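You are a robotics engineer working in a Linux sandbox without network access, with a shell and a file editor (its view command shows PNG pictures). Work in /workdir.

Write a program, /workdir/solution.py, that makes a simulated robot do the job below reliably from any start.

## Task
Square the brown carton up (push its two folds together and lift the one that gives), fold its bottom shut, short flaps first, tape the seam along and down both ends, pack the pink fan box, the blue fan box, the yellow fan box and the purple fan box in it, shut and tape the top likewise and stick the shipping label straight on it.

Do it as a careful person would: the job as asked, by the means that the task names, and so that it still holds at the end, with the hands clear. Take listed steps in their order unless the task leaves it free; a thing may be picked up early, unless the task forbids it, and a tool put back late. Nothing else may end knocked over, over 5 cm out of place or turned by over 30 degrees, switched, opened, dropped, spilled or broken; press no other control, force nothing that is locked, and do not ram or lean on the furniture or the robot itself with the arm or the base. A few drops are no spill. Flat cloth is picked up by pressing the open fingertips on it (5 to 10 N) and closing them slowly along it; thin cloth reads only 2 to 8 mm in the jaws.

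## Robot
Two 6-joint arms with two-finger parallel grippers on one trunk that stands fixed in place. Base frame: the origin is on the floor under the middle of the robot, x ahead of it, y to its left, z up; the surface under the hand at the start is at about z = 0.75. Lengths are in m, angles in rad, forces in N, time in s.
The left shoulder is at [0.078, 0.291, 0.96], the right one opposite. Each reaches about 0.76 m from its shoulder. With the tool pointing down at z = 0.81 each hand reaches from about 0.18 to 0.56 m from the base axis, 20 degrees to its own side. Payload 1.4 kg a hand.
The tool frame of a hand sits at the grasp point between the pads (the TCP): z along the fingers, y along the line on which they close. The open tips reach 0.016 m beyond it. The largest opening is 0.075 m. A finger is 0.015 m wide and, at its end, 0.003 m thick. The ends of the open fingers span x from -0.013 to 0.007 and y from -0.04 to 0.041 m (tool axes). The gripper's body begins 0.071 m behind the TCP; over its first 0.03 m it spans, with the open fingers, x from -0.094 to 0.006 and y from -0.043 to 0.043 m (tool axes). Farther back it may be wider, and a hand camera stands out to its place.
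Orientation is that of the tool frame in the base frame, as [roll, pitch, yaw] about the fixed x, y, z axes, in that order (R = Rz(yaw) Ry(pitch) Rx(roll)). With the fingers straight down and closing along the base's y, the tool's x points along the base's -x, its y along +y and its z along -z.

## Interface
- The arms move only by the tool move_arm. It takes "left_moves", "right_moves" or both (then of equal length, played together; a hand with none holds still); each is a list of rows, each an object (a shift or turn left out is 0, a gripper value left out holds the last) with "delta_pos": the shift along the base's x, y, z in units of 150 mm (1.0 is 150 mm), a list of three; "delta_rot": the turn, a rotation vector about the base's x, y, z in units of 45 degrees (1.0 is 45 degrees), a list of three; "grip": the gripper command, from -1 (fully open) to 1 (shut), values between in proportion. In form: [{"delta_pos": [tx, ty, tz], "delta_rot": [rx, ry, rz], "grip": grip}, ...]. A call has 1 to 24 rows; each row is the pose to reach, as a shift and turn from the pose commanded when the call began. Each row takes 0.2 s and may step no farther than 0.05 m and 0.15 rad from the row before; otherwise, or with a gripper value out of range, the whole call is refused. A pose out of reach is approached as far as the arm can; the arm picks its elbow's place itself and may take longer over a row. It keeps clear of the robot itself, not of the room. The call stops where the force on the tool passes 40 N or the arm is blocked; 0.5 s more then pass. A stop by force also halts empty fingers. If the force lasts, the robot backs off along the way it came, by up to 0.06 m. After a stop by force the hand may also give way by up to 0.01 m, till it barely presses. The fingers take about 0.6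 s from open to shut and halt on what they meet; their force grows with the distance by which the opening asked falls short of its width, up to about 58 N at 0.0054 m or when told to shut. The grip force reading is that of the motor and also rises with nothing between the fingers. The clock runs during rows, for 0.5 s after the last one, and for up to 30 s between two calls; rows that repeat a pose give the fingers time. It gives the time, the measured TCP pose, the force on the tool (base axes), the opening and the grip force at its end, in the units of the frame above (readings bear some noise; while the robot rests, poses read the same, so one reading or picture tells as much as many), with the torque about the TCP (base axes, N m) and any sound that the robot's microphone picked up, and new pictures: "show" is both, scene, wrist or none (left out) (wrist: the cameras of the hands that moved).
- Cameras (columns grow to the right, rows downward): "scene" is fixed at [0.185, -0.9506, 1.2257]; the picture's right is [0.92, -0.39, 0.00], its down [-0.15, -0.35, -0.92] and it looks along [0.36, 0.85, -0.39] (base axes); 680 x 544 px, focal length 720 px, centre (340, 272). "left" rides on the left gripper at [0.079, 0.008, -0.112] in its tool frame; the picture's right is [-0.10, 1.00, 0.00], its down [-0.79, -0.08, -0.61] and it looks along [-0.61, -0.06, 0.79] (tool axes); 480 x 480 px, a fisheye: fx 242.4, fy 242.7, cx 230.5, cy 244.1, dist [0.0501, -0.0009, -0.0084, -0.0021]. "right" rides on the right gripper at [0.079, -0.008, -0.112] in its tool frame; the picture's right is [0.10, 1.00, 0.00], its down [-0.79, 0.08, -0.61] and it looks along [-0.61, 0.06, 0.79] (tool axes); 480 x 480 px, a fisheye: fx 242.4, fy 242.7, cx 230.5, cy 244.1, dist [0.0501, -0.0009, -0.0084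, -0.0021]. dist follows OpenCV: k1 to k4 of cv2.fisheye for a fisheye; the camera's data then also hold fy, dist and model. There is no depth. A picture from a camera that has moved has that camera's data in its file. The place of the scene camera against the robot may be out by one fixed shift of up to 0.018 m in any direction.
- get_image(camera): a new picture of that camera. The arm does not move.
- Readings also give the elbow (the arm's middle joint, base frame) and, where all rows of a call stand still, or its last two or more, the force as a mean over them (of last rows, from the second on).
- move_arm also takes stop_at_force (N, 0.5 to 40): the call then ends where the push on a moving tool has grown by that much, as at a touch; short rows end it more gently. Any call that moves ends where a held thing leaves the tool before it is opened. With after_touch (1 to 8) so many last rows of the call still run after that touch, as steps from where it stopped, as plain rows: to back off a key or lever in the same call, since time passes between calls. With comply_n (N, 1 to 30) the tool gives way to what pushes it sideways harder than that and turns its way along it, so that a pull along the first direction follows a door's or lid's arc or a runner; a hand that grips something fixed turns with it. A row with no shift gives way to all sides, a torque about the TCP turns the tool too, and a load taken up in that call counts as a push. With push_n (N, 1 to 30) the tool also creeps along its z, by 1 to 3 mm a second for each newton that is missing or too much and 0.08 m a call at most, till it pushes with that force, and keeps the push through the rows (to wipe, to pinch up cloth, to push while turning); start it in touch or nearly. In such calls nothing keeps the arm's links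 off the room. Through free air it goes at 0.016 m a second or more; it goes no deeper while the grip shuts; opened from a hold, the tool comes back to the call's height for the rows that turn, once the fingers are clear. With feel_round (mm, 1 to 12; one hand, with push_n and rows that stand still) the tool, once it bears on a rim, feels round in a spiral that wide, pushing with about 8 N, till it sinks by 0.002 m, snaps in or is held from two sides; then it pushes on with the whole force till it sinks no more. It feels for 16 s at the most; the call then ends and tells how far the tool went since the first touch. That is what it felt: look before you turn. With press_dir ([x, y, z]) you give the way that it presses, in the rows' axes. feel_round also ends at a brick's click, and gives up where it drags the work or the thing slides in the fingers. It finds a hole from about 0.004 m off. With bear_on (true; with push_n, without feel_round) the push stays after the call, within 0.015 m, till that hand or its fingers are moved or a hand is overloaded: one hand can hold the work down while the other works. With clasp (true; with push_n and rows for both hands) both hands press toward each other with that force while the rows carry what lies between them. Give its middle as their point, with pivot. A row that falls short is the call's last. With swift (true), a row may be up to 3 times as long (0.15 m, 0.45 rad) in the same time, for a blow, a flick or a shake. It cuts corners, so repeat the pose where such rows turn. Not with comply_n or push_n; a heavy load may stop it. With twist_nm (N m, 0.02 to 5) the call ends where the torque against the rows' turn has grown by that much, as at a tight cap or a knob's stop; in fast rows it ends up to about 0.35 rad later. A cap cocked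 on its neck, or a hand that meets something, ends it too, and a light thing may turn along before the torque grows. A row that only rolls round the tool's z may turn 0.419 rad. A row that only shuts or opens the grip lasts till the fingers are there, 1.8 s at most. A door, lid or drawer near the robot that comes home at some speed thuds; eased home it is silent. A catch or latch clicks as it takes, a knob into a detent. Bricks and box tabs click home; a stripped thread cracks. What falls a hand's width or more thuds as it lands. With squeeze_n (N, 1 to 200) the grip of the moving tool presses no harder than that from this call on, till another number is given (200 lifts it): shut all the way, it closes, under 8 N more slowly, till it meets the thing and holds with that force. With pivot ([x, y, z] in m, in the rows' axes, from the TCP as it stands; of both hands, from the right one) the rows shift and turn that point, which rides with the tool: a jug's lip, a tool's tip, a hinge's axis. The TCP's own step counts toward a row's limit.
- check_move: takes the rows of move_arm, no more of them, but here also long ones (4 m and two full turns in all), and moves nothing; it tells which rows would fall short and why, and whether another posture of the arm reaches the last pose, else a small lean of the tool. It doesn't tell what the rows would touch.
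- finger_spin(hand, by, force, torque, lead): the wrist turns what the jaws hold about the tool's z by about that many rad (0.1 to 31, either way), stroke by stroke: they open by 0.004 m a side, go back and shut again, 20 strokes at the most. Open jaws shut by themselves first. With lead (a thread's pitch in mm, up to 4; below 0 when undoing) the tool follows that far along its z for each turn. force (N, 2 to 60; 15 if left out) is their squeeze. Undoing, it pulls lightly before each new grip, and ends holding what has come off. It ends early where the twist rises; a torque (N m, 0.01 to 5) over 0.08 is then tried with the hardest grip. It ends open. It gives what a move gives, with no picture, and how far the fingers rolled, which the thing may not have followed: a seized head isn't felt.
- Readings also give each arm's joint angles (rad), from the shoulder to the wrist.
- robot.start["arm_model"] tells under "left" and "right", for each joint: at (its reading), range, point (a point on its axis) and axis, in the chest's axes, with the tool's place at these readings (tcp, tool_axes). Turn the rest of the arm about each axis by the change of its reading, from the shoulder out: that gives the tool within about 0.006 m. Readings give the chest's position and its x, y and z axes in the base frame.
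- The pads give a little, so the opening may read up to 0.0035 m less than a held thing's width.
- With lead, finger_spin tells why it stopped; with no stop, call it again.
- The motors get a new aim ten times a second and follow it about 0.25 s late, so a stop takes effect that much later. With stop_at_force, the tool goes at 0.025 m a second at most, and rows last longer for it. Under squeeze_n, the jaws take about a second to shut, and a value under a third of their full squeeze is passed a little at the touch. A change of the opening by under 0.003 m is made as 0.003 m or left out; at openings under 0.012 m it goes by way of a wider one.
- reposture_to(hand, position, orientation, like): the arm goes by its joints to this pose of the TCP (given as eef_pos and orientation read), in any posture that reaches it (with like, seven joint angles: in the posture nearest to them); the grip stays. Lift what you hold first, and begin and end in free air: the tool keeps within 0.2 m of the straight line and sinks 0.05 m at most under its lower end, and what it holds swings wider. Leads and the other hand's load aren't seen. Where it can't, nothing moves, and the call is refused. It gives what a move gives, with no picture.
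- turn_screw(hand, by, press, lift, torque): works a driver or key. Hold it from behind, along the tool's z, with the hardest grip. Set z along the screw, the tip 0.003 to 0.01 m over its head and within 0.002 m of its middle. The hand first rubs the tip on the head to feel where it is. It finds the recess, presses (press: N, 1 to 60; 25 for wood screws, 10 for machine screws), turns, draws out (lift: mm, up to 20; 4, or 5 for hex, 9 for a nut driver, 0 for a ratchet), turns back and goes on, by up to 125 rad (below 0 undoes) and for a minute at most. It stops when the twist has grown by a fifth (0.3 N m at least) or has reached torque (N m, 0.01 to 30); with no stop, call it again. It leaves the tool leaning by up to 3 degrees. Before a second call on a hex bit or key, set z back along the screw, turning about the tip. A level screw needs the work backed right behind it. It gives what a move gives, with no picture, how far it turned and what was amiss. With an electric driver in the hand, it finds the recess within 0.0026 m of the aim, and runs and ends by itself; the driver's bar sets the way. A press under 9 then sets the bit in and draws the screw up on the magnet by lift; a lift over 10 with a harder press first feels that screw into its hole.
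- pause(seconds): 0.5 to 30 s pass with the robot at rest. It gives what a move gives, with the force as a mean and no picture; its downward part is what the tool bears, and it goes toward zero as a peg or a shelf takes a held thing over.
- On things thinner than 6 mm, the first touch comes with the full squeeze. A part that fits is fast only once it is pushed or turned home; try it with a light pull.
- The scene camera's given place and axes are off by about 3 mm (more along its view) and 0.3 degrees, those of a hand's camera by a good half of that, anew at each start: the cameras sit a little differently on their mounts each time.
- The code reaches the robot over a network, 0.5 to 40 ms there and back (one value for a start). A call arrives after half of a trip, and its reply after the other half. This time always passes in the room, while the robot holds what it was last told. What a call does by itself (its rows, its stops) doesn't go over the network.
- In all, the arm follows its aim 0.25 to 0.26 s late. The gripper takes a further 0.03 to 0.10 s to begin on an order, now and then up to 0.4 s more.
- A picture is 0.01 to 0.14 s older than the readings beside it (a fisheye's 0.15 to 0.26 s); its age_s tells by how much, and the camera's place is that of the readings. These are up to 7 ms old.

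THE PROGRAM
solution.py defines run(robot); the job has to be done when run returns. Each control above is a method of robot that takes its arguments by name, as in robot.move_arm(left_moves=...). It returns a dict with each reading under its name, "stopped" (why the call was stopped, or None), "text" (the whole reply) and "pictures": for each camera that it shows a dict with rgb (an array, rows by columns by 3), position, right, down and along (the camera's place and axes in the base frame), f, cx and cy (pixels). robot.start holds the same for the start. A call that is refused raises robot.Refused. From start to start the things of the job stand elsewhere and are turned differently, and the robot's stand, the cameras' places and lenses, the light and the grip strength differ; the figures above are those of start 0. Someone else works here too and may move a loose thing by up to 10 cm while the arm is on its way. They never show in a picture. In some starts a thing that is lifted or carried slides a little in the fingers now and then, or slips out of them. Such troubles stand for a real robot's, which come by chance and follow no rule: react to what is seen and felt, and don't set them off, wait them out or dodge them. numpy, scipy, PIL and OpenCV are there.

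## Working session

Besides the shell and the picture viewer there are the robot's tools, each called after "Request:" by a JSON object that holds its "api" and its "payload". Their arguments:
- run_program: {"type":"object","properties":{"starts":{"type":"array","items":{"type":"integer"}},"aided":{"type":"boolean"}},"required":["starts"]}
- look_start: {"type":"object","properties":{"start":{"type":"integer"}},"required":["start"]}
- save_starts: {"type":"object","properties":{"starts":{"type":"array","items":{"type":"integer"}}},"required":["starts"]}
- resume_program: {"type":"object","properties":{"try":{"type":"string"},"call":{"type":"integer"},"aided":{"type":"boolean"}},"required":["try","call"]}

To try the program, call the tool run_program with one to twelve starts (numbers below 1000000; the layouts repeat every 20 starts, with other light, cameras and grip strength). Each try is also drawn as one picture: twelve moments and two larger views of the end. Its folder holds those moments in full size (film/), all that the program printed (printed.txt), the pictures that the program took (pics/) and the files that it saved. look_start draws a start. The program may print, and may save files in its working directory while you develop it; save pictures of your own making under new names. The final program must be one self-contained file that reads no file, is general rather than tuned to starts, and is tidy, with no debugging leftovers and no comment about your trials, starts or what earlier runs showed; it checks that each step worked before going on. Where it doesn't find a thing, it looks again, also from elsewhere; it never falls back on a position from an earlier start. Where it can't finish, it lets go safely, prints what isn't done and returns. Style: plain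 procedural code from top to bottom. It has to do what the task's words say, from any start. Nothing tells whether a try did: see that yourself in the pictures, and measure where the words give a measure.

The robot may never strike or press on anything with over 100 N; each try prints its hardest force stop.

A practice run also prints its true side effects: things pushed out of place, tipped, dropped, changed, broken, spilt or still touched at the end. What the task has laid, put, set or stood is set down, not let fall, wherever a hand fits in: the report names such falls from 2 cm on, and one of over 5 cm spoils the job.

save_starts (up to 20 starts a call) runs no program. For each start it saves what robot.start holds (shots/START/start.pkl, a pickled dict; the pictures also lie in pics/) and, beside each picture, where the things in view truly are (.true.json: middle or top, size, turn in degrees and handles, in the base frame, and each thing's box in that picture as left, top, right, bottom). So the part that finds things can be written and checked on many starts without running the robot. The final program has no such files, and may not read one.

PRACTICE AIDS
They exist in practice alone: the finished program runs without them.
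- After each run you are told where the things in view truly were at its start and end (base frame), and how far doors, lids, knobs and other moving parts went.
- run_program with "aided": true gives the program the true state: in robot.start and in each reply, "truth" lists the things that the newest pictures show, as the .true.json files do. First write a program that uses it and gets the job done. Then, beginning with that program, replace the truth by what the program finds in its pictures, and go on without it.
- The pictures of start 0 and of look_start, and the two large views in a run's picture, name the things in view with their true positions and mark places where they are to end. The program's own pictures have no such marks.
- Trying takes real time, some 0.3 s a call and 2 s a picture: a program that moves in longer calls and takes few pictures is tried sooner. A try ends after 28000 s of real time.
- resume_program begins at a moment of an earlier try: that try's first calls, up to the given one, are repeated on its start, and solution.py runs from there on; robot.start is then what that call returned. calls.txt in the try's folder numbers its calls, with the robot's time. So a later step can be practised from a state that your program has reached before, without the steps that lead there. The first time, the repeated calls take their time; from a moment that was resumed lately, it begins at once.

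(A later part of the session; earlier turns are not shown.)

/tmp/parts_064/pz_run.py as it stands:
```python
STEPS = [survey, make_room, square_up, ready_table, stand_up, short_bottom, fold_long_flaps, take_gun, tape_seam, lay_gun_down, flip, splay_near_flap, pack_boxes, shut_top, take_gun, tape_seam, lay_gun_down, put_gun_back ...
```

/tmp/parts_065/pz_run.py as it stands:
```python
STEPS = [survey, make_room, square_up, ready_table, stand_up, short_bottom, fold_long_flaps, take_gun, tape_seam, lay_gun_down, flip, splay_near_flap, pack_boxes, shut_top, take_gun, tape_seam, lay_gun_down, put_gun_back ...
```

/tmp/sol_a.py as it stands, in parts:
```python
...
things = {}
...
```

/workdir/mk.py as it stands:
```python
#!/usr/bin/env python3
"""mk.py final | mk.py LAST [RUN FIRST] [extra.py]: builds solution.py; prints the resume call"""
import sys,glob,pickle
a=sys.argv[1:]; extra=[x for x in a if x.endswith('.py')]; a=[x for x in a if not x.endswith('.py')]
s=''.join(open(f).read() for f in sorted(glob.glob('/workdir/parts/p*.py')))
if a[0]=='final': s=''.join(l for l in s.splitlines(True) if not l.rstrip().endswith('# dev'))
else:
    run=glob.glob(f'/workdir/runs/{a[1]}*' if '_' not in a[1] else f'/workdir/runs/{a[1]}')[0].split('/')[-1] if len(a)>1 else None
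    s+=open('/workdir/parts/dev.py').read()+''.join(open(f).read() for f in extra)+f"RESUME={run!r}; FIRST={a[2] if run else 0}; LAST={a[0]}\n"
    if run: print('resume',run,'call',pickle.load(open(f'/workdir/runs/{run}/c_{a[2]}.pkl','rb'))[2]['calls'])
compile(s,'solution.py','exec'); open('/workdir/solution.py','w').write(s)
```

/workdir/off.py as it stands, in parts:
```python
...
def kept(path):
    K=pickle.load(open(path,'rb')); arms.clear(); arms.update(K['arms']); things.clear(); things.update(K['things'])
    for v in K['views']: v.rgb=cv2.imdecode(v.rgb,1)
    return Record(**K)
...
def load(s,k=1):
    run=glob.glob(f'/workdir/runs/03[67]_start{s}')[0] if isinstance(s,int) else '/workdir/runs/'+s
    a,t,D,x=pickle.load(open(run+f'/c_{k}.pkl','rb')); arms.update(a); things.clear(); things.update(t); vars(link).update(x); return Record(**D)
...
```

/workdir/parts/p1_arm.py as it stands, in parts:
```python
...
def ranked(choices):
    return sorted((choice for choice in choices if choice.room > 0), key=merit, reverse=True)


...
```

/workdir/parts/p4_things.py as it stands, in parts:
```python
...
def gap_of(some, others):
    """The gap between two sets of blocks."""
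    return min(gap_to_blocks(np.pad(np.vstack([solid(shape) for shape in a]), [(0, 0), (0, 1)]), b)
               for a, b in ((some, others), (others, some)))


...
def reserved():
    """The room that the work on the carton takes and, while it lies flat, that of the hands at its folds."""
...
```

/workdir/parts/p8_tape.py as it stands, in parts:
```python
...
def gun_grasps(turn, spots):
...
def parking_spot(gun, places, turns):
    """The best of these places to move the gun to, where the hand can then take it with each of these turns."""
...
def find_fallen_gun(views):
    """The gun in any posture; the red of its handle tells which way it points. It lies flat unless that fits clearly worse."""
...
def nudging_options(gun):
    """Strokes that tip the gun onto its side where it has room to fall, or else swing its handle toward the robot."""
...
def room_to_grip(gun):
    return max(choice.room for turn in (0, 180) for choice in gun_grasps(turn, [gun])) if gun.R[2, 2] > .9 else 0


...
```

```bash
cd /workdir; cat parts/p8*.py; cat parts/pz_run.py; cat off.py
```

```text
# ---------------------------------------------------------------- the tape gun

ROLLER = .0125
GUN_BALLS = np.array([(x, y, z, .013) for x, y in ((0, 0), (-.012, .015), (-.04, 0), (-.07, 0)) for z in (-.016, .016)]
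                     + [(*(ROLL_AT + .027 * Rz(angle)[:, 0]), .03) for angle in range(0, 360, 60)]
                     + [(x, .034, 0, .017) for x in (-.22, -.255, -.29)])


def gun_load(lean, turn, tilt=0):
    R = Rx(-tilt) @ Ry(-lean) @ Rz(turn) @ DOWN
    pads = vec(-.187, .034, -.004) if turn else vec(-.205 + lean / 2000, .034, 0)
    return Record(lean=lean, **vars(load_of((pads + R @ TIP, R), GUN_BALLS, 4.3, vec(-.12, .05, 0), HANDLE[1])))


def gun_over(carton, y, z, slope, x=0.):
    """The gun with its roller y along the seam and z over the shut flaps, and its handle rising at a slope."""
    return carton.at + carton.R @ [x, y, HINGE[FAR] + .002 + z], carton.R @ Rz(-90) @ Ry(slope) @ Rx(90)


END = HALF[1] + .002 + ROLLER
TAIL = .052
TAPE_WAY = ((-END - .008, -TAIL, 87), (-END - .02, .025, 85), (-.05, ROLLER, 70), (0, ROLLER, 55), (.05, ROLLER, 46),
            (.1, ROLLER, 38), (END, ROLLER, 36), (END, -TAIL, 36), (END, -TAIL, 58), (END + .015, -TAIL, 36))


def gun_grasps(turn, spots):
    blocks = obstacles('gun')
    options = [grasp_option('right', gun_load(lean, turn), spots, blocks, AROUND_HANDLE)
               for lean in ((20, 14) if turn else (25, 15, 5))]
    if turn or ranked(options):
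        return options
    return [grasp_option('right', gun_load(lean, 0, tilt), spots, blocks, AROUND_HANDLE) for lean, tilt in ((25, 14), (-3, 0))]


def parking_spot(gun, places, turns):
    """The best of these places to move the gun to, where the hand can then take it with each of these turns."""
    blocks, spots = obstacles('gun') + reserved(), []
    for place in places:
        spot = gun_lying(*place)
        spot.room, spot.bonus = room_for(spot, blocks), -spot.at[1] / 20
        for turn, where in [(turn, [spot]) for turn in turns] + [(0, [gun, spot])]:
            if spot.room > 0:
                spot.room = min(spot.room, max(choice.room for choice in gun_grasps(turn, where)))
        spots.append(spot)
    return best_of(spots, 'move the gun')


def move_gun(spot):
    relocate('gun', best_of(gun_grasps(0, [things['gun'], spot]), 'grip the gun'))


def gun_fallen(x, y, angle, pitch, tilt):
    """The gun as a fall may leave it, leaning or on edge, with the middle of its roll over x, y."""
    R = Rz(angle) @ Ry(-pitch) @ Rx(tilt)
    return gun_at(vec(x, y, TABLE - np.vstack(gun_bodies(gun_at(NONE, R)))[:, 2].min()) - R @ ROLL_AT * [1, 1, 0], R)


def find_fallen_gun(views):
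    """The gun in any posture; the red of its handle tells which way it points. It lies flat unless that fits clearly worse."""
    def bodies(gun):
        return gun_bodies(gun) + [solid(block(gun.at + gun.R @ [-.04, .066, 0], gun.R @ Rz(-42), [.105, .003, .048]))]

    def starts(*postures):
        return [max((vec(*hub[:2], angle, *posture) for angle in range(-180, 180, 8)),
                    key=lambda x: covered(views, reds, gun_bodies(gun_fallen(*x))[:1])) for hub, posture in product(hubs, postures)]

    images = [np.maximum(evidence(view, GUN_COLOURS), -.5) for view in views]
    reds = [np.maximum(evidence(view, ['red']), -.1) for view in views]
    hubs = things['gun'].blocks[0][0], spot_from_above(views, images, (.08, .08), TABLE + ROLL, [things['gun'].place])
    flat = gun_lying(*fit(lambda x: bodies(gun_lying(*x)), [gun_fallen(*x).place for x in starts((0, 0))],
                          [.01, .01, 8], views, images)[0])
    fallen = gun_fallen(*fit(lambda x: bodies(gun_fallen(*x)), starts((20, -90), (12, -45), (5, 45), (7, 90)),
                             [.01, .01, 8, 6, 12], views, images)[0])
    keep('fallen', views); say('fallen', I(flat.place * [1000, 1000, 1]), I(fallen.place * [1000, 1000, 1]), I(np.degrees(np.arcsin(fallen.R[2]))), I([covered(views, images, bodies(g)) for g in (flat, fallen)]))  # dev
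    return fallen if covered(views, images, bodies(fallen)) > 1.1 * covered(views, images, bodies(flat)) else flat


def see_gun():
    views = []
    for steepness in (70, 55, 55):
        views += look('right', surroundings(things['gun']), views, steepness) or snap('right')
        things['gun'] = find_fallen_gun(views)
    return things['gun']


def nudges(gun, lines):
    for line in lines:
        for choice in ranked(strokes('right', line, range(10, 65, 9), obstacles('gun'))):
            choice.room = min(choice.room, gap_to_blocks(choice.balls[:2], gun.blocks).min(), .012)
            choice.bonus = np.linalg.norm(line[0] - gun.blocks[0][0]) / 20 - choice.poses[0][1][2, 2] / 50
            yield choice


def nudging_options(gun):
    """Strokes that tip the gun onto its side where it has room to fall, or else swing its handle toward the robot."""
    hub, face, tips, swings = gun.blocks[0][0], Rz(heading(gun.R[:, 2]))[:, 0], [], []
    tipped = gun_fallen(*(hub - .075 * face)[:2], gun.place[2], 0, 0)
    near = np.linalg.norm((tipped.blocks[2][0] - SHOULDER['right'])[:2]) < .63
    if gun.R[2, 2] < .7 and near and gap_of(tipped.blocks, obstacles('gun')) > -.01:
        tips = [[hub + out * face + up * UP for out, up in ((gap, .026), (.028, .028), (-.005, .049), (-.07, .046))]
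                for gap in (.045, .06)]
    swing = np.clip(wrapped(heading(hub - SHOULDER['right']) + 15 - gun.place[2]), -45, 45)
    for along, gap in product((.035, .01, -.015, -.04), (.032, .045, .06)) if abs(swing) > 15 else ():
        start = gun.blocks[2][0] + along * gun.R[:, 0] + np.sign(swing) * gap * Rz(gun.place[2])[:, 1]
        swings.append((start, hub + Rz(swing + 15 * np.sign(swing)) @ (start - hub)))
    return ranked(nudges(gun, tips)) or ranked(nudges(gun, swings))


def room_to_grip(gun):
    return max(choice.room for turn in (0, 180) for choice in gun_grasps(turn, [gun])) if gun.R[2, 2] > .9 else 0


def recover_gun():
    """Looks how the gun has come to rest after a fall, and nudges it till it lies on its side within easy reach."""
    for _ in attempts('get hold of the gun', 7):
        gun = see_gun()
        options = nudging_options(gun) if room_to_grip(gun) < .02 else []
        if room_to_grip(gun) > 0 and not options:
            return
        above, *line, off = best_of(options, 'reach the gun').poses
        travel('right', above, opening=.002)
        settle('right')
        move(.006, right=line)
        say('nudge', I(line[0][0], 1000), I(line[-1][0], 1000), I(off[1][:, 2], 100), I(pose('right')[0] - line[-1][0], 1000), I(felt('right')))  # dev
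        move(.015, right=[shifted(line[-1], .01 * unit(line[0][0] - line[-1][0])), off])


def ready_gun():
    """Turns the gun on the table till the hand can take it the other way round, as taping needs."""
    for _ in attempts('turn the gun'):
        if room_to_grip(things['gun']) <= 0:
            recover_gun()
        gun = things['gun']
        if gap_of(gun.blocks, reserved()) > -.01 and ranked(gun_grasps(180, [gun])):
            return
        move_gun(parking_spot(gun, product(np.arange(.22, .52, .02), np.arange(-.68, -.42, .02), range(30, 91, 10)), [180]))


def lean_on_gun(expected):
    """The gun may sag between the pads. How far the hand leans on it then shows in the size of the roll."""
    view, = snap('right')
    view.balls = view.balls[:0]

    def roll_face(x):
        p, grasp = gun_load(x[0], 180).grasp
        R = view.tool[1] @ grasp.T
        return [drum(view.tool[0] + R @ (ROLL_AT + [x[1], x[2], .025] - p), R, ROLL, 0)]

    x, match = fit(roll_face, [vec(expected, 0, 0)], [3, .003, .002], [view], [evidence(view, GUN_COLOURS)])
    keep('inhand', [view]); say('lean', expected, I(x * [1, 1000, 1000]), '%.2f' % match, true_gun())  # dev
    return x[0] if match > .8 and abs(x[0] - expected) > 3 else expected


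def take_gun():
    """Brings the gun to the carton's right end. Where it has slid in the fingers, it is laid down and taken anew."""
    for tries in attempts('take the gun'):
        ready_gun()
        choice = best_of(gun_grasps(180, [things['gun']]), 'grip the gun')
        if fetch('gun', choice, holding(choice.grip, *gun_over(things['carton'], *TAPE_WAY[1]))):
            lean = lean_on_gun(choice.grip.lean)
            arms['right'].load = arms['right'].taken.grip = gun_load(lean, 180)
            if abs(lean - choice.grip.lean) < 10 + 3 * tries:
                return
            put_back('right')


def gun_hand(*place):
    return holding(arms['right'].taken.grip, *gun_over(things['carton'], *place))


def roll(*steps, pace=.008):
    """Moves the gun through (y, z, slope, push along the seam, push down)."""
    way = [(*gun_hand(y, z, slope), things['carton'].R @ [0, along, -down]) for y, z, slope, along, down in steps]
    if arms['right'].load:
        move(pace, right=way)
    if not arms['right'].load or behind('right', way[-1]) > .035:
        raise Stuck('the gun is off its way')
    lag(I(np.array(steps[-1]) * [1000, 1000, 1, 1, 1]), true_gun())  # dev


def roll_on_end(side, slope, start, stop):
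    """Rolls up or down an end wall, again and harder unless tape is heard to come off the roll."""
    for tries in attempts('make the tape stick', 3):
        push = -side * (5.5 + tries)
        roll((side * END, start, slope, 0, 0))
        if behind('right') > .01:
            settle('right')
        roll((side * END, start, slope, push, 0))
        link.heard = ''
        roll((side * END, stop, slope, push, .5 + side))
        if 'rip' in link.heard:
            return


def holding_options():
    """The left fingertips on the far flap, where they steady the carton and let the gun pass, and the arm is stiff."""
    carton, load = things['carton'], arms['right'].load
    gun = option('right', [gun_hand(*place) for place in TAPE_WAY[2:]], [], load.width, load)
    passing = np.array([commanded_shape('right', *at) for at in gun.poses])
    for along, turn, lean, twist in product((-.02, .01, .03, .055, .085), (-123, -131, -140, -150), (44, 52, 60, 68), (0, 30, 60)):
        at = carton.at + carton.R @ [.066, along, HINGE[FAR] + .008], carton.R @ Rz(turn) @ Ry(-lean) @ Rz(twist) @ DOWN
        choice = option('left', [shifted(at, .025 * UP), at, (*at, -12 * UP)], obstacles('carton'))
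        if choice.room > 0:
            choice.room = min(choice.room, gap_between(choice.balls[1], gun.balls).min(),
                              gap_between(commanded_shape('left', *choice.poses[2]), passing).min() - APART)
            give = np.linalg.norm(aim('left', *choice.poses[2])[0] - aim('left', *at, NONE)[0])
            choice.bonus = -2 * max(give - .085, 0) - .6 * max(along, 0)
            choice.hold = I(along, 1000), turn, lean, twist, I(give, 1000)  # dev
            yield choice


def steady_carton():
    """The left hand leaves the seam to the gun and presses on the far flap."""
    hold = best_of(holding_options(), 'steady the carton')
    say('hold', hold.hold, I(hold.room, 1000))  # dev
    move(.015, left=[arms['left'].goal[:2], shifted(arms['left'].goal[:2], things['carton'].R @ [0, .025, .02])])
    lag('off')  # dev
    move(.015, grip={'left': .002}, left=hold.poses[0])
    for force in (0, 6, 12):
        press('left', *hold.poses[1], -force * UP)


def tape_seam():
    """Rolls the tape up the right end, along the seam and down the left end, and tips the gun there to cut it."""
    roll((*TAPE_WAY[0], 0, 0))
    roll_on_end(-1, 87, -TAIL, -.012)
    roll((-END - .002, -.008, 87, 0, 0), (-END - .002, .025, 82, 0, 0), (-END + .025, .025, 70, 0, 0),
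         (-END + .025, ROLLER, 70, 0, 0), (-END + .025, ROLLER, 70, 0, 3), pace=.011)
    roll((-END + .025, ROLLER, 70, 0, 9), (-END + .035, ROLLER, 73, 0, 9))
    steady_carton()
    roll((-.05, ROLLER, 70, 0, 8), (0, ROLLER, 55, 0, 7), (END - .021, ROLLER, 38, 0, 7))
    roll((END - .019, ROLLER, 38, 0, 0), (END + .004, ROLLER, 38, 0, 0), (END + .004, -.02, 36, 0, 0))
    roll_on_end(1, 36, -.02, -TAIL)
    for slope in (45, 55, 62):
        roll((END + max(0, .024 * sin(slope) - .011 * cos(slope) - ROLLER), -TAIL, slope, -4, 1))
    roll((END + .004, -TAIL, 55, 0, 0), (*TAPE_WAY[-1], 0, 0))


def lay_gun_down():
    move(.015, left=[arms['left'].goal[:2], shifted(arms['left'].goal[:2], .03 * UP)])
    move(.015, right=gun_hand(END + .015, .03, 55, -.055))
    lag('free')  # dev
    put_back('right')


def taped(views, points):
    """The share of the points at which some view shows tape."""
    return np.any([sampled(view, cv2.dilate(evidence(view, ['orange']), np.ones((5, 5))), points) > .3 for view in views], 0).mean()


def check_tape():
    """Looks for the tape along the seam and down both ends of the carton."""
    def strip(ys, depths):
        return carton.at + np.array(list(product((-.008, .008), ys, HINGE[FAR] - depths))) @ carton.R.T

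    views = see_carton()
    carton = things['carton']
    link.robot.get_image(camera='scene'); say('tape seam', I(taped(views, strip(np.linspace(-.11, .11, 16), vec(-.002))), 100))  # dev
    if taped(views, strip(np.linspace(-.11, .11, 16), vec(-.002))) < .85:
        raise Stuck('the tape does not cover the seam')
    for hand in HANDS:
        end, views = strip([SIDE[hand] * (HALF[1] + .002)], np.linspace(.006, .034, 8)), []
        for _ in attempts('tape the %s end of the carton' % hand, 3):
            views += look(hand, strip(SIDE[hand] * vec(.04, .12), vec(0, .03)), views, 45, SIDE[hand] * carton.R[:, 1])
            keep('taped', views, end); say('tape', hand, I(taped(views, end), 100))  # dev
            if taped(views, end) > .8:
                break


def seal():
    """Tapes the flaps that the left hand holds down. Where it has had to let go, they are folded again first."""
    if not presses('left'):
        to_work(6)
        see_carton(flaps=(FAR, NEAR))
        fold_long_flaps()
    see_carton()
    take_gun()
    tape_seam()
    lay_gun_down()
    check_tape()


def put_gun_back():
    home = link.gun_home.place
    for _ in attempts('put the gun back'):
        gun = things['gun']
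        if np.linalg.norm(gun.blocks[0][0] - link.gun_home.blocks[0][0]) < .035 and abs(wrapped(gun.place[2] - home[2])) < 22:
            return
        spots = []
        for x, y, turn in product((0, -.02, .02), (0, -.02, .02), (0, -10, 10, -20, 20)):
            spot = gun_lying(*(link.gun_home.blocks[0][0] + Rz(home[2] + turn) @ (HANDLE_AT - ROLL_AT))[:2] + [x, y], home[2] + turn)
            spot.room = min(max(choice.room for choice in gun_grasps(0, [gun, spot])), gap_of(spot.blocks, obstacles('gun')), .01)
            spot.bonus = -np.hypot(x, y) / 5 - abs(turn) / 3000
            spots.append(spot)
        move_gun(best_of(spots, 'put the gun back'))


# ---------------------------------------------------------------- the job

STEPS = (('find the things', survey),
         ('make room on the table', make_room),
         ('square the carton up', square_up),
         ('lay the tape gun ready', ready_table),
         ('stand the carton on its head', stand_up),
         ('fold the short bottom flaps', short_bottom),
         ('fold the long bottom flaps', fold_long_flaps),
         ('tape the bottom', seal),
         ('turn the carton upright', flip),
         ('open its top wide', splay_near_flap),
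         ('pack the fan boxes', pack_boxes),
         ('shut the top', shut_top),
         ('tape the top', seal),
         ('put the tape gun back', put_gun_back),
         ('lay the label on', lay_label),
         ('smooth the label down', smooth_label))


def let_go():
    """Eases both hands off, sets down what they hold, takes them clear and looks how things stand."""
    for hand in HANDS:
        p, R = pose(hand)
        move(.01, **{hand: (p, R)})
        if not arms[hand].taken:
            arms[hand].load = None
            set_jaws(**{hand: max(jaws(hand), .02)})
        way = [(p - .02 * R[:, 2] + height * UP, R) for height in (.02, .05, .08)]
        move(.01, **{hand: way[:1] + [at for at in way[1:] if option(hand, [at], []).room > 0]})
    for hand in HANDS:
        if arms[hand].taken:
            put_back(hand)
        rest(hand)
    if opened():
        see_carton(flaps=[side for side, angle in enumerate(things['carton'].upper) if side in (FAR, NEAR) or angle < 85])
    find_loose_things()


def succeeds(step):
    try:
        step()
    except (Stuck, link.robot.Refused) as trouble:
        print('Trouble:', trouble)
        say('TROUBLE', trouble, where(trouble))  # dev
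        return False
    return True


def carry_out(step):
    for _ in range(3):
        if succeeds(step):
            return True
        succeeds(let_go)
    return False


def run(robot):
    connect(robot)
    undone = [what for what, _ in STEPS]
    for what, step in STEPS:
        if carry_out(step):
            undone.remove(what)
        elif step is not put_gun_back:
            break
    print('Not done: ' + ', '.join(undone) if undone else 'The carton is packed, taped and labelled.')
"""offline helpers: from off import *"""
import glob,pickle,sys,time
for _f in sorted(glob.glob('/workdir/parts/p*.py')): exec(compile(open(_f).read(),_f,'exec'))
np.set_printoptions(precision=3,suppress=True,linewidth=200)
def I(v,k=1): return ','.join('%.0f'%(x*k) for x in np.ravel(v))
def old_views(run):
    L=pickle.load(open(f'/workdir/runs/{run}/log.pkl','rb')); connect(Record(start=L[0])); V=[]; T={}
    for r in L:
        for t in r.get('truth',[]): T[t['name']]=t
        for h in HANDS:
            if h in r.get('pictures',{}): link.reply=r; V.append(newest_view(h))
    return V,T
def outline(im,view,b,col=(255,0,255),k=1):
    c,R,h=b
    for ax in range(3):
        for s,t in product((-1,1),(-1,1)):
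            P=np.roll(np.c_[np.linspace(-1,1,12),np.full(12,s),np.full(12,t)],ax,1)*h@R.T+c
            cv2.polylines(im,[((pixels_of(view,P)+.5)*k*16-8).astype(np.int32)],False,col,1,cv2.LINE_AA,4)
def sheet(ims,cols,name='a',scale=1):
    h=max(i.shape[0] for i in ims); w=max(i.shape[1] for i in ims); W=np.zeros((h*((len(ims)+cols-1)//cols),w*cols,3),np.uint8)
    for k,i in enumerate(ims): W[k//cols*h:k//cols*h+i.shape[0],k%cols*w:k%cols*w+i.shape[1]]=i if i.ndim==3 else i[...,None]
    cv2.imwrite(f'/workdir/pics/{name}.png',cv2.resize(W,None,fx=scale,fy=scale,interpolation=cv2.INTER_AREA)[...,::-1])
def kept(path):
    K=pickle.load(open(path,'rb')); arms.clear(); arms.update(K['arms']); things.clear(); things.update(K['things'])
    for v in K['views']: v.rgb=cv2.imdecode(v.rgb,1)
    return Record(**K)
def keep(*a): pass
def say(*a): print(*a)
note=say
def surveyed(s): return kept(glob.glob(f'/workdir/runs/03[67]_start{s}/k*survey.pkl')[0])
def top_view(views,z,x0=.1,x1=.95,y0=-.85,y1=.55,cell=.004):
    g=np.stack(np.meshgrid(np.arange(x1,x0,-cell),np.arange(y1,y0,-cell),[z],indexing='ij'),-1)[:,:,0]
    A=np.array([np.where(sampled(v,np.float32(~hidden(v)),g)[...,None]>.9,sampled(v,v.rgb,g),np.nan) for v in views])
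    import warnings; warnings.simplefilter('ignore')
    return np.nan_to_num(np.nanmedian(A,0)).astype(np.uint8)
def load(s,k=1):
    run=glob.glob(f'/workdir/runs/03[67]_start{s}')[0] if isinstance(s,int) else '/workdir/runs/'+s
    a,t,D,x=pickle.load(open(run+f'/c_{k}.pkl','rb')); arms.update(a); things.clear(); things.update(t); vars(link).update(x); return Record(**D)
def plan_picture(k=330,extra=(),title=''):
    W=np.full((int(.85*k),int(1.25*k),3),255,np.uint8)
    def P(p): return (int((.48-p[1])*k),int((.9-p[0])*k))
    col=dict(pink=(255,100,160),blue=(0,0,255),yellow=(200,180,0),purple=(140,0,200),carton=(160,100,0),gun=(255,0,0),label=(0,140,140))
    def draw(b,c): cv2.polylines(W,[cv2.convexHull(np.array([P(p) for p in corners_of(b)]))],True,c,1)
    for n,t in things.items():
        for b in t.blocks: draw(b,col.get(n,(130,130,130)))
    for b in extra: draw(b,(0,190,0))
    draw(FIXED[0],(0,0,0)); t=things['table']; cv2.polylines(W,[np.array([P((t.near,-1)),P((t.near,t.left)),P((1,t.left))])],False,(0,120,0),1)
    for h in HANDS: cv2.circle(W,P(SHOULDER[h]),int(.52*k),(215,215,215),1)
    cv2.putText(W,str(title),(5,20),0,.6,(0,0,0)); return W
def loadp(p):
    a,t,D,x=pickle.load(open(p,'rb')); arms.update(a); things.clear(); things.update(t); vars(link).update(x)
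```

```bash
cd /workdir; cat > e7.py <<'E'
from off import *
load('074_start200',12)
K=kept('runs/079_start200/k0711_fallen.pkl')
things['gun']=gun=find_fallen_gun(K.views)
print(gun.place, room_to_grip(gun), gap_of(gun.blocks, reserved()), len(ranked(gun_grasps(180,[gun]))), len(ranked(gun_grasps(0,[gun]))))
t=time.time()
try:
    s=parking_spot(gun, product(np.arange(.22, .52, .02), np.arange(-.68, -.42, .02), range(30, 91, 10)), [180]); print(s.place,s.room)
except Stuck as e: print(e)
print(time.time()-t)
print(len(nudging_options(gun)))
E
timeout 300 python3 e7.py
```

```text
fallen 468,-422,-104 469,-423,-103 0,0,90 17099,17366
[   0.468   -0.422 -103.765] 0.05775117767527941 0.014075288399419617 2 3
[ 0.22 -0.66 30.  ] 0.03297372055837039
6.692720651626587
589
```

```bash
cd /workdir; ./mk.py final; wc solution.py; python3 -m pyflakes solution.py 2>&1 | head; grep -n "say(\|keep(\|lag(\|true_\|truth\|pickle\|open(\| I(" solution.py | head; python3 - <<'E'
import ast,builtins,collections
src=open('/workdir/solution.py').read(); t=ast.parse(src)
loads=collections.Counter(n.id for n in ast.walk(t) if isinstance(n,ast.Name) and isinstance(n.ctx,ast.Load))
stores=set(n.id for n in ast.walk(t) if isinstance(n,ast.Name) and not isinstance(n.ctx,ast.Load))|{n.name for n in ast.walk(t) if isinstance(n,(ast.FunctionDef,ast.ClassDef))}|{a.arg for n in ast.walk(t) if isinstance(n,ast.arguments) for a in n.args+n.kwonlyargs+[x for x in (n.vararg,n.kwarg) if x]}|{(a.asname or a.name) for n in ast.walk(t) if isinstance(n,(ast.Import,ast.ImportFrom)) for a in n.names}|{n.name for n in ast.walk(t) if isinstance(n,ast.ExceptHandler)}
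print('undefined',[k for k in loads if k not in stores and not hasattr(builtins,k)])
print('never used',[k for k in stores if k and k not in loads])
for f in t.body:
    if isinstance(f,ast.FunctionDef):
        L={n.id for n in ast.walk(f) if isinstance(n,ast.Name) and isinstance(n.ctx,ast.Load)}
        S={n.id for n in ast.walk(f) if isinstance(n,ast.Name) and isinstance(n.ctx,ast.Store)}|{a.arg for a in f.args.args}
        if S-L-{'_'}: print(f.name,S-L-{'_'})
al={n.attr for n in ast.walk(t) if isinstance(n,ast.Attribute) and isinstance(n.ctx,ast.Load)}
ast_={n.attr for n in ast.walk(t) if isinstance(n,ast.Attribute) and isinstance(n.ctx,ast.Store)}|{k.arg for n in ast.walk(t) if isinstance(n,ast.Call) and getattr(n.func,'id','')=='Record' for k in n.keywords}
print('attrs never read',ast_-al)
E
```

```text
  2373  14033 109296 solution.py
python3.13: No module named pyflakes
undefined []
never used ['_', 'run']
attrs never read {None}
```

Request:
{"api": "run_program", "payload": {"starts": [232,233,234,235,236,237,238,239,240,241,242,243]}}

```text
start 232: the program ran to its end; ended at 1610 s after 777 calls; force stops 0; side effects: none; picture: runs/080_start232/film.png
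truly, at the start (base frame, m): brown carton middle [0.317, -0.084, 0.752], turned -86.0 degrees; pink fan box middle [0.533, 0.001, 0.77], turned -136.0 degrees; brown carton inside top [0.273, -0.087, 0.838], turned -86.0 degrees; blue fan box middle [0.269, 0.178, 0.77], turned -11.0 degrees; yellow fan box middle [0.519, -0.176, 0.77], turned 111.0 degrees; purple fan box middle [0.45, 0.177, 0.77], turned 40.0 degrees; shipping label middle [0.598, -0.394, 0.825], turned -85.0 degrees; brown carton back wall middle [0.328, -0.254, 0.762], turned to 178.0 degrees (shut 90.0, open 0.0); brown carton back top flap middle [0.421, -0.248, 0.762], turned to 0.0 degrees (shut 90.0, open 0.0); brown carton back bottom flap middle [0.234, -0.26, 0.762], turned to 0.0 degrees (shut 90.0, open 0.0); brown carton left wall middle [0.315, -0.049, 0.759], turned to 2.0 degrees (shut 90.0, open 0.0); brown carton left top flap middle [0.405, -0.044, 0.759], turned to 0.0 degrees (shut 90.0, open 0.0); brown carton left bottom flap middle [0.225, -0.055, 0.759], turned to 0.0 degrees (shut 90.0, open 0.0); brown carton front top flap middle [0.411, -0.079, 0.752], turned to 0.0 degrees (shut 90.0, open 0.0); brown carton front bottom flap middle [0.224, -0.09, 0.752], turned to 0.0 degrees (shut 90.0, open 0.0); red tape gun middle [0.354, -0.534, 0.779], turned 22.0 degrees
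truly, at the end (base frame, m): brown carton middle [0.34, -0.217, 0.802], turned 130.0 degrees; brown carton inside top [0.406, -0.161, 0.758], turned 130.0 degrees; shipping label middle [0.435, -0.128, 0.855], turned -139.0 degrees; red tape gun middle [0.354, -0.532, 0.779], turned 24.0 degrees; brown carton front top flap middle [0.373, -0.189, 0.853], turned to 90.1 degrees (shut 90.0, open 0.0); brown carton left top flap middle [0.454, -0.219, 0.849], turned to 89.9 degrees (shut 90.0, open 0.0); brown carton left wall middle [0.483, -0.251, 0.802], turned to 87.7 degrees (shut 90.0, open 0.0); brown carton front bottom flap middle [0.373, -0.189, 0.752], turned to 90.0 degrees (shut 90.0, open 0.0); brown carton back top flap middle [0.435, -0.127, 0.853], turned to 90.1 degrees (shut 90.0, open 0.0); brown carton right top flap middle [0.355, -0.097, 0.849], turned to 90.4 degrees (shut 90.0, open 0.0); small black plug middle [0.269, -0.764, 0.754], turned 0.0 degrees; small white plug middle [0.313, -0.764, 0.754], turned 0.0 degrees; small pink plug middle [0.225, -0.764, 0.754], turned 0.0 degrees; small purple plug middle [0.357, -0.764, 0.754], turned 0.0 degrees; label feeder middle [0.623, -0.392, 0.787], turned -85.0 degrees; brown carton right wall middle [0.326, -0.065, 0.802], turned to 87.7 degrees (shut 90.0, open 0.0)
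truly, parts that move: brown carton back wall turns from 90 (shut) to 0 (open) degrees: 178 at the start, 45.1 to 178 on the way, 92.3 at the end; brown carton back top flap turns from 90 (shut) to 0 (open) degrees: 0 at the start, -0.7 to 90.3 on the way, 90.1 at the end; brown carton back bottom flap turns from 90 (shut) to 0 (open) degrees: 0 at the start, 0 to 90.6 on the way, 90 at the end; brown carton left wall turns from 90 (shut) to 0 (open) degrees: 2 at the start, 2 to 134.9 on the way, 87.7 at the end; brown carton left top flap turns from 90 (shut) to 0 (open) degrees: 0 at the start, 0 to 97.5 on the way, 89.9 at the end; brown carton left bottom flap turns from 90 (shut) to 0 (open) degrees: 0 at the start, 0 to 148.2 on the way, 89.7 at the end; brown carton front top flap turns from 90 (shut) to 0 (open) degrees: 0 at the start, -106 to 90.3 on the way, 90.1 at the end; brown carton front bottom flap turns from 90 (shut) to 0 (open) degrees: 0 at the start, 0 to 90.4 on the way, 90 at the end
The carton is packed, taped and labelled.

start 233: the program ran to its end; ended at 1023 s after 463 calls; force stops 0; side effects: none; picture: runs/080_start233/film.png
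truly, at the start (base frame, m): brown carton middle [0.343, -0.151, 0.752], turned -102.0 degrees; pink fan box middle [0.369, 0.045, 0.77], turned -9.0 degrees; brown carton inside top [0.299, -0.142, 0.838], turned -102.0 degrees; blue fan box middle [0.404, 0.144, 0.77], turned -7.0 degrees; yellow fan box middle [0.589, -0.082, 0.77], turned -64.0 degrees; purple fan box middle [0.556, 0.098, 0.77], turned 167.0 degrees; shipping label middle [0.64, -0.422, 0.825], turned -95.0 degrees; brown carton back wall middle [0.308, -0.317, 0.762], turned to 178.0 degrees (shut 90.0, open 0.0); brown carton back bottom flap middle [0.216, -0.298, 0.762], turned to 0.0 degrees (shut 90.0, open 0.0); brown carton right wall middle [0.301, -0.352, 0.755], turned to 2.0 degrees (shut 90.0, open 0.0); brown carton back top flap middle [0.4, -0.336, 0.762], turned to 0.0 degrees (shut 90.0, open 0.0); brown carton right bottom flap middle [0.213, -0.333, 0.755], turned to -0.0 degrees (shut 90.0, open 0.0); brown carton left wall middle [0.35, -0.116, 0.759], turned to 2.0 degrees (shut 90.0, open 0.0); brown carton front bottom flap middle [0.251, -0.132, 0.752], turned to 0.0 degrees (shut 90.0, open 0.0); brown carton right top flap middle [0.389, -0.37, 0.755], turned to -0.0 degrees (shut 90.0, open 0.0); brown carton left bottom flap middle [0.262, -0.098, 0.759], turned to 0.0 degrees (shut 90.0, open 0.0)
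truly, at the end (base frame, m): brown carton middle [0.337, -0.072, 0.886], turned -74.0 degrees; pink fan box middle [0.275, 0.15, 0.77], turned 60.0 degrees; brown carton inside top [0.421, -0.048, 0.931], turned -74.0 degrees; blue fan box middle [0.405, 0.147, 0.77], turned -5.0 degrees; yellow fan box middle [0.589, -0.082, 0.77], turned -64.0 degrees; purple fan box middle [0.556, 0.098, 0.77], turned 167.0 degrees; shipping label middle [0.64, -0.422, 0.825], turned -95.0 degrees; brown carton back bottom flap middle [0.473, -0.039, 0.963], turned to 53.2 degrees (shut 90.0, open 0.0); brown carton right bottom flap middle [0.445, -0.126, 0.926], turned to 100.2 degrees (shut 90.0, open 0.0); brown carton front bottom flap middle [0.37, -0.062, 0.963], turned to 52.9 degrees (shut 90.0, open 0.0); brown carton back wall middle [0.506, -0.03, 0.886], turned to 92.3 degrees (shut 90.0, open 0.0); brown carton left bottom flap middle [0.398, 0.025, 0.933], turned to 90.0 degrees (shut 90.0, open 0.0); brown carton right wall middle [0.455, -0.168, 0.886], turned to 87.7 degrees (shut 90.0, open 0.0); brown carton left wall middle [0.388, 0.066, 0.886], turned to 87.7 degrees (shut 90.0, open 0.0); brown carton back top flap middle [0.505, -0.03, 0.793], turned to 1.5 degrees (shut 90.0, open 0.0); brown carton right top flap middle [0.455, -0.168, 0.797], turned to -0.0 degrees (shut 90.0, open 0.0)
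truly, parts that move: brown carton back wall turns from 90 (shut) to 0 (open) degrees: 178 at the start, 45 to 178 on the way, 92.3 at the end; brown carton back bottom flap turns from 90 (shut) to 0 (open) degrees: 0 at the start, -3.9 to 90.5 on the way, 53.2 at the end; brown carton right wall turns from 90 (shut) to 0 (open) degrees: 2 at the start, 2 to 135 on the way, 87.7 at the end; brown carton back top flap turns from 90 (shut) to 0 (open) degrees: 0 at the start, -1 to 2.4 on the way, 1.5 at the end; brown carton right bottom flap turns from 90 (shut) to 0 (open) degrees: -0 at the start, -0.4 to 165.6 on the way, 100.2 at the end; brown carton left wall turns from 90 (shut) to 0 (open) degrees: 2 at the start, 2 to 135 on the way, 87.7 at the end; brown carton front bottom flap turns from 90 (shut) to 0 (open) degrees: 0 at the start, -3.6 to 90.4 on the way, 52.9 at the end; brown carton right top flap turns from 90 (shut) to 0 (open) degrees: -0 at the start, -0 to -0 on the way, -0 at the end
Trouble: there is no room to reach the gun
Trouble: there is no room to reach the gun
Trouble: there is no room to reach the gun
Trouble: failed to find the yellow box
Not done: tape the bottom, turn the carton upright, open its top wide, pack the fan boxes, shut the top, tape the top, put the tape gun back, lay the label on, smooth the label down

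start 234: the program ran to its end; ended at 1611 s after 810 calls; force stops 0; side effects: none; picture: runs/080_start234/film.png
truly, at the start (base frame, m): brown carton middle [0.472, -0.019, 0.752], turned -83.0 degrees; pink fan box middle [0.435, 0.195, 0.77], turned 2.0 degrees; brown carton inside top [0.428, -0.024, 0.838], turned -83.0 degrees; blue fan box middle [0.435, 0.285, 0.77], turned -3.0 degrees; yellow fan box middle [0.69, 0.085, 0.77], turned -109.0 degrees; purple fan box middle [0.594, 0.232, 0.77], turned 20.0 degrees; shipping label middle [0.73, -0.28, 0.825], turned -90.0 degrees; brown carton front bottom flap middle [0.379, -0.03, 0.752], turned to 0.0 degrees (shut 90.0, open 0.0); brown carton left bottom flap middle [0.378, 0.005, 0.759], turned to 0.0 degrees (shut 90.0, open 0.0); brown carton back bottom flap middle [0.399, -0.199, 0.762], turned to 0.0 degrees (shut 90.0, open 0.0); brown carton left wall middle [0.468, 0.016, 0.759], turned to 2.0 degrees (shut 90.0, open 0.0); brown carton right bottom flap middle [0.407, -0.233, 0.755], turned to -0.0 degrees (shut 90.0, open 0.0); brown carton back wall middle [0.492, -0.188, 0.762], turned to 178.0 degrees (shut 90.0, open 0.0); brown carton right wall middle [0.496, -0.223, 0.755], turned to 2.0 degrees (shut 90.0, open 0.0); brown carton left top flap middle [0.557, 0.027, 0.759], turned to 0.0 degrees (shut 90.0, open 0.0); brown carton front top flap middle [0.565, -0.008, 0.752], turned to 0.0 degrees (shut 90.0, open 0.0)
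truly, at the end (base frame, m): brown carton middle [0.361, -0.222, 0.802], turned 132.0 degrees; shipping label middle [0.391, -0.191, 0.855], turned -138.0 degrees; brown carton front top flap middle [0.393, -0.193, 0.853], turned to 90.1 degrees (shut 90.0, open 0.0); brown carton left top flap middle [0.475, -0.222, 0.849], turned to 89.9 degrees (shut 90.0, open 0.0); red tape gun middle [0.508, -0.428, 0.779], turned 12.0 degrees; small pink plug middle [0.375, -0.664, 0.754], turned 0.0 degrees; brown carton left wall middle [0.505, -0.253, 0.802], turned to 87.8 degrees (shut 90.0, open 0.0); small black plug middle [0.419, -0.664, 0.754], turned 0.0 degrees; brown carton front bottom flap middle [0.393, -0.193, 0.752], turned to 90.0 degrees (shut 90.0, open 0.0); small white plug middle [0.463, -0.664, 0.754], turned 0.0 degrees; brown carton right top flap middle [0.373, -0.102, 0.849], turned to 90.4 degrees (shut 90.0, open 0.0); brown carton back top flap middle [0.455, -0.131, 0.853], turned to 90.0 degrees (shut 90.0, open 0.0); small purple plug middle [0.507, -0.664, 0.754], turned 0.0 degrees; brown carton right wall middle [0.343, -0.071, 0.802], turned to 87.8 degrees (shut 90.0, open 0.0); brown carton back wall middle [0.487, -0.102, 0.802], turned to 92.2 degrees (shut 90.0, open 0.0)
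truly, parts that move: brown carton front bottom flap turns from 90 (shut) to 0 (open) degrees: 0 at the start, 0 to 90.4 on the way, 90 at the end; brown carton left bottom flap turns from 90 (shut) to 0 (open) degrees: 0 at the start, 0 to 144.5 on the way, 89.7 at the end; brown carton back bottom flap turns from 90 (shut) to 0 (open) degrees: 0 at the start, 0 to 90.5 on the way, 90 at the end; brown carton left wall turns from 90 (shut) to 0 (open) degrees: 2 at the start, 2 to 134.4 on the way, 87.8 at the end; brown carton right bottom flap turns from 90 (shut) to 0 (open) degrees: -0 at the start, -0 to 163.7 on the way, 89.7 at the end; brown carton back wall turns from 90 (shut) to 0 (open) degrees: 178 at the start, 45.6 to 178 on the way, 92.2 at the end; brown carton right wall turns from 90 (shut) to 0 (open) degrees: 2 at the start, 2 to 134.4 on the way, 87.8 at the end; brown carton left top flap turns from 90 (shut) to 0 (open) degrees: 0 at the start, 0 to 97.4 on the way, 89.9 at the end
The carton is packed, taped and labelled.

start 235: the program ran to its end; ended at 1647 s after 810 calls; force stops 0; side effects: none; picture: runs/080_start235/film.png
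truly, at the start (base frame, m): pink fan box middle [0.405, 0.237, 0.77], turned -152.0 degrees; brown carton inside top [0.43, 0.055, 0.838], turned -90.0 degrees; blue fan box middle [0.446, 0.362, 0.77], turned 12.0 degrees; yellow fan box middle [0.711, 0.179, 0.77], turned 86.0 degrees; purple fan box middle [0.664, 0.316, 0.77], turned -2.0 degrees; shipping label middle [0.73, -0.23, 0.825], turned -90.0 degrees; brown carton back bottom flap middle [0.381, -0.115, 0.762], turned to 0.0 degrees (shut 90.0, open 0.0); brown carton right bottom flap middle [0.385, -0.15, 0.755], turned to -0.0 degrees (shut 90.0, open 0.0); brown carton front bottom flap middle [0.381, 0.055, 0.752], turned to 0.0 degrees (shut 90.0, open 0.0); brown carton left bottom flap middle [0.385, 0.09, 0.759], turned to 0.0 degrees (shut 90.0, open 0.0); brown carton back wall middle [0.475, -0.115, 0.762], turned to 178.0 degrees (shut 90.0, open 0.0); brown carton right wall middle [0.475, -0.15, 0.755], turned to 2.0 degrees (shut 90.0, open 0.0); brown carton left wall middle [0.475, 0.09, 0.759], turned to 2.0 degrees (shut 90.0, open 0.0); brown carton back top flap middle [0.569, -0.115, 0.762], turned to 0.0 degrees (shut 90.0, open 0.0); brown carton left top flap middle [0.565, 0.09, 0.759], turned to 0.0 degrees (shut 90.0, open 0.0); brown carton right top flap middle [0.565, -0.15, 0.755], turned to -0.0 degrees (shut 90.0, open 0.0)
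truly, at the end (base frame, m): brown carton middle [0.368, -0.219, 0.802], turned 133.0 degrees; shipping label middle [0.396, -0.193, 0.855], turned -139.0 degrees; small pink plug middle [0.375, -0.614, 0.754], turned 0.0 degrees; brown carton front top flap middle [0.4, -0.189, 0.853], turned to 90.2 degrees (shut 90.0, open 0.0); small black plug middle [0.419, -0.614, 0.754], turned 0.0 degrees; red tape gun middle [0.503, -0.376, 0.779], turned 11.0 degrees; brown carton left top flap middle [0.482, -0.216, 0.849], turned to 89.9 degrees (shut 90.0, open 0.0); small white plug middle [0.463, -0.614, 0.754], turned 0.0 degrees; brown carton left wall middle [0.512, -0.246, 0.802], turned to 87.7 degrees (shut 90.0, open 0.0); small purple plug middle [0.507, -0.614, 0.754], turned 0.0 degrees; brown carton front bottom flap middle [0.4, -0.189, 0.752], turned to 90.0 degrees (shut 90.0, open 0.0); brown carton right top flap middle [0.377, -0.099, 0.849], turned to 90.0 degrees (shut 90.0, open 0.0); brown carton back top flap middle [0.459, -0.125, 0.853], turned to 89.9 degrees (shut 90.0, open 0.0); brown carton right wall middle [0.347, -0.068, 0.802], turned to 87.7 degrees (shut 90.0, open 0.0); brown carton back wall middle [0.491, -0.096, 0.802], turned to 92.3 degrees (shut 90.0, open 0.0)
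truly, parts that move: brown carton back bottom flap turns from 90 (shut) to 0 (open) degrees: 0 at the start, -0.2 to 90.6 on the way, 90 at the end; brown carton right bottom flap turns from 90 (shut) to 0 (open) degrees: -0 at the start, -0 to 169.6 on the way, 89.7 at the end; brown carton front bottom flap turns from 90 (shut) to 0 (open) degrees: 0 at the start, 0 to 90.4 on the way, 90 at the end; brown carton left bottom flap turns from 90 (shut) to 0 (open) degrees: 0 at the start, 0 to 145.3 on the way, 89.7 at the end; brown carton back wall turns from 90 (shut) to 0 (open) degrees: 178 at the start, 46.2 to 178 on the way, 92.3 at the end; brown carton right wall turns from 90 (shut) to 0 (open) degrees: 2 at the start, 2 to 133.8 on the way, 87.7 at the end; brown carton left wall turns from 90 (shut) to 0 (open) degrees: 2 at the start, 2 to 133.8 on the way, 87.7 at the end; brown carton back top flap turns from 90 (shut) to 0 (open) degrees: 0 at the start, -0.9 to 90.3 on the way, 89.9 at the end
The carton is packed, taped and labelled.

start 236: the program ran to its end; ended at 1797 s after 842 calls; force stops 0; side effects: none; picture: runs/080_start236/film.png
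truly, at the start (base frame, m): brown carton middle [0.392, -0.031, 0.752], turned -96.0 degrees; pink fan box middle [0.234, 0.123, 0.77], turned 5.0 degrees; brown carton inside top [0.348, -0.026, 0.838], turned -96.0 degrees; blue fan box middle [0.281, 0.211, 0.77], turned 10.0 degrees; yellow fan box middle [0.47, 0.161, 0.77], turned -6.0 degrees; purple fan box middle [0.513, 0.243, 0.77], turned -8.0 degrees; shipping label middle [0.605, -0.375, 0.825], turned -66.0 degrees; brown carton back bottom flap middle [0.281, -0.19, 0.762], turned to 0.0 degrees (shut 90.0, open 0.0); brown carton back wall middle [0.375, -0.2, 0.762], turned to 178.0 degrees (shut 90.0, open 0.0); brown carton front bottom flap middle [0.299, -0.021, 0.752], turned to 0.0 degrees (shut 90.0, open 0.0); brown carton left bottom flap middle [0.306, 0.013, 0.759], turned to 0.0 degrees (shut 90.0, open 0.0); brown carton left wall middle [0.396, 0.004, 0.759], turned to 2.0 degrees (shut 90.0, open 0.0); brown carton back top flap middle [0.468, -0.209, 0.762], turned to 0.0 degrees (shut 90.0, open 0.0); brown carton front top flap middle [0.485, -0.04, 0.752], turned to 0.0 degrees (shut 90.0, open 0.0); brown carton left top flap middle [0.485, -0.005, 0.759], turned to 0.0 degrees (shut 90.0, open 0.0); red tape gun middle [0.32, -0.449, 0.779], turned 11.0 degrees
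truly, at the end (base frame, m): brown carton middle [0.313, -0.179, 0.802], turned 124.0 degrees; shipping label middle [0.417, -0.105, 0.855], turned 34.0 degrees; red tape gun middle [0.324, -0.451, 0.779], turned 12.0 degrees; brown carton left top flap middle [0.426, -0.194, 0.849], turned to 89.8 degrees (shut 90.0, open 0.0); brown carton front top flap middle [0.349, -0.154, 0.853], turned to 90.1 degrees (shut 90.0, open 0.0); brown carton left wall middle [0.451, -0.228, 0.802], turned to 87.7 degrees (shut 90.0, open 0.0); small black plug middle [0.269, -0.714, 0.754], turned 0.0 degrees; small white plug middle [0.313, -0.714, 0.754], turned 0.0 degrees; small pink plug middle [0.225, -0.714, 0.754], turned 0.0 degrees; small purple plug middle [0.357, -0.714, 0.754], turned 0.0 degrees; brown carton front bottom flap middle [0.349, -0.154, 0.752], turned to 90.0 degrees (shut 90.0, open 0.0); brown carton back top flap middle [0.418, -0.1, 0.853], turned to 90.1 degrees (shut 90.0, open 0.0); white test fan middle [0.498, -0.71, 0.804], turned -180.0 degrees; label feeder middle [0.628, -0.364, 0.787], turned -66.0 degrees; brown carton right top flap middle [0.341, -0.061, 0.849], turned to 90.7 degrees (shut 90.0, open 0.0)
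truly, parts that move: brown carton back bottom flap turns from 90 (shut) to 0 (open) degrees: 0 at the start, -0.9 to 90.5 on the way, 90 at the end; brown carton back wall turns from 90 (shut) to 0 (open) degrees: 178 at the start, 45 to 178 on the way, 92.3 at the end; brown carton front bottom flap turns from 90 (shut) to 0 (open) degrees: 0 at the start, 0 to 90.3 on the way, 90 at the end; brown carton left bottom flap turns from 90 (shut) to 0 (open) degrees: 0 at the start, 0 to 148.4 on the way, 89.7 at the end; brown carton left wall turns from 90 (shut) to 0 (open) degrees: 2 at the start, 2 to 135 on the way, 87.7 at the end; brown carton back top flap turns from 90 (shut) to 0 (open) degrees: 0 at the start, -0.6 to 90.3 on the way, 90.1 at the end; brown carton front top flap turns from 90 (shut) to 0 (open) degrees: 0 at the start, -87.6 to 90.3 on the way, 90.1 at the end; brown carton left top flap turns from 90 (shut) to 0 (open) degrees: 0 at the start, 0 to 97.5 on the way, 89.8 at the end
The carton is packed, taped and labelled.

start 237: the program ran to its end; ended at 1592 s after 780 calls; force stops 0; side effects: none; picture: runs/080_start237/film.png
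truly, at the start (base frame, m): brown carton middle [0.421, -0.143, 0.752], turned -82.0 degrees; pink fan box middle [0.435, 0.083, 0.77], turned -5.0 degrees; brown carton inside top [0.377, -0.15, 0.838], turned -82.0 degrees; blue fan box middle [0.376, 0.214, 0.77], turned -5.0 degrees; yellow fan box middle [0.582, 0.151, 0.77], turned 157.0 degrees; purple fan box middle [0.635, -0.125, 0.77], turned -67.0 degrees; shipping label middle [0.713, -0.403, 0.825], turned -116.0 degrees; brown carton front bottom flap middle [0.328, -0.156, 0.752], turned to 0.0 degrees (shut 90.0, open 0.0); brown carton left bottom flap middle [0.327, -0.121, 0.759], turned to 0.0 degrees (shut 90.0, open 0.0); brown carton back bottom flap middle [0.352, -0.325, 0.762], turned to 0.0 degrees (shut 90.0, open 0.0); brown carton left wall middle [0.416, -0.108, 0.759], turned to 2.0 degrees (shut 90.0, open 0.0); brown carton back wall middle [0.445, -0.311, 0.762], turned to 178.0 degrees (shut 90.0, open 0.0); brown carton right bottom flap middle [0.361, -0.359, 0.755], turned to -0.0 degrees (shut 90.0, open 0.0); brown carton right wall middle [0.45, -0.346, 0.755], turned to 2.0 degrees (shut 90.0, open 0.0); brown carton front top flap middle [0.514, -0.13, 0.752], turned to 0.0 degrees (shut 90.0, open 0.0); brown carton left top flap middle [0.505, -0.096, 0.759], turned to 0.0 degrees (shut 90.0, open 0.0)
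truly, at the end (base frame, m): brown carton middle [0.337, -0.221, 0.802], turned 130.0 degrees; brown carton inside top [0.404, -0.166, 0.758], turned 130.0 degrees; shipping label middle [0.433, -0.135, 0.855], turned -140.0 degrees; red tape gun middle [0.445, -0.545, 0.779], turned 25.0 degrees; brown carton front top flap middle [0.37, -0.193, 0.853], turned to 90.0 degrees (shut 90.0, open 0.0); brown carton left top flap middle [0.45, -0.225, 0.849], turned to 89.8 degrees (shut 90.0, open 0.0); brown carton left wall middle [0.479, -0.257, 0.802], turned to 87.7 degrees (shut 90.0, open 0.0); brown carton front bottom flap middle [0.37, -0.193, 0.752], turned to 90.0 degrees (shut 90.0, open 0.0); brown carton back top flap middle [0.433, -0.133, 0.853], turned to 90.1 degrees (shut 90.0, open 0.0); brown carton right top flap middle [0.353, -0.102, 0.849], turned to 90.2 degrees (shut 90.0, open 0.0); small pink plug middle [0.325, -0.764, 0.754], turned 0.0 degrees; small black plug middle [0.369, -0.764, 0.754], turned 0.0 degrees; small white plug middle [0.413, -0.764, 0.754], turned 0.0 degrees; brown carton right wall middle [0.324, -0.069, 0.802], turned to 87.7 degrees (shut 90.0, open 0.0); brown carton back wall middle [0.466, -0.105, 0.802], turned to 92.3 degrees (shut 90.0, open 0.0); small purple plug middle [0.457, -0.764, 0.754], turned 0.0 degrees
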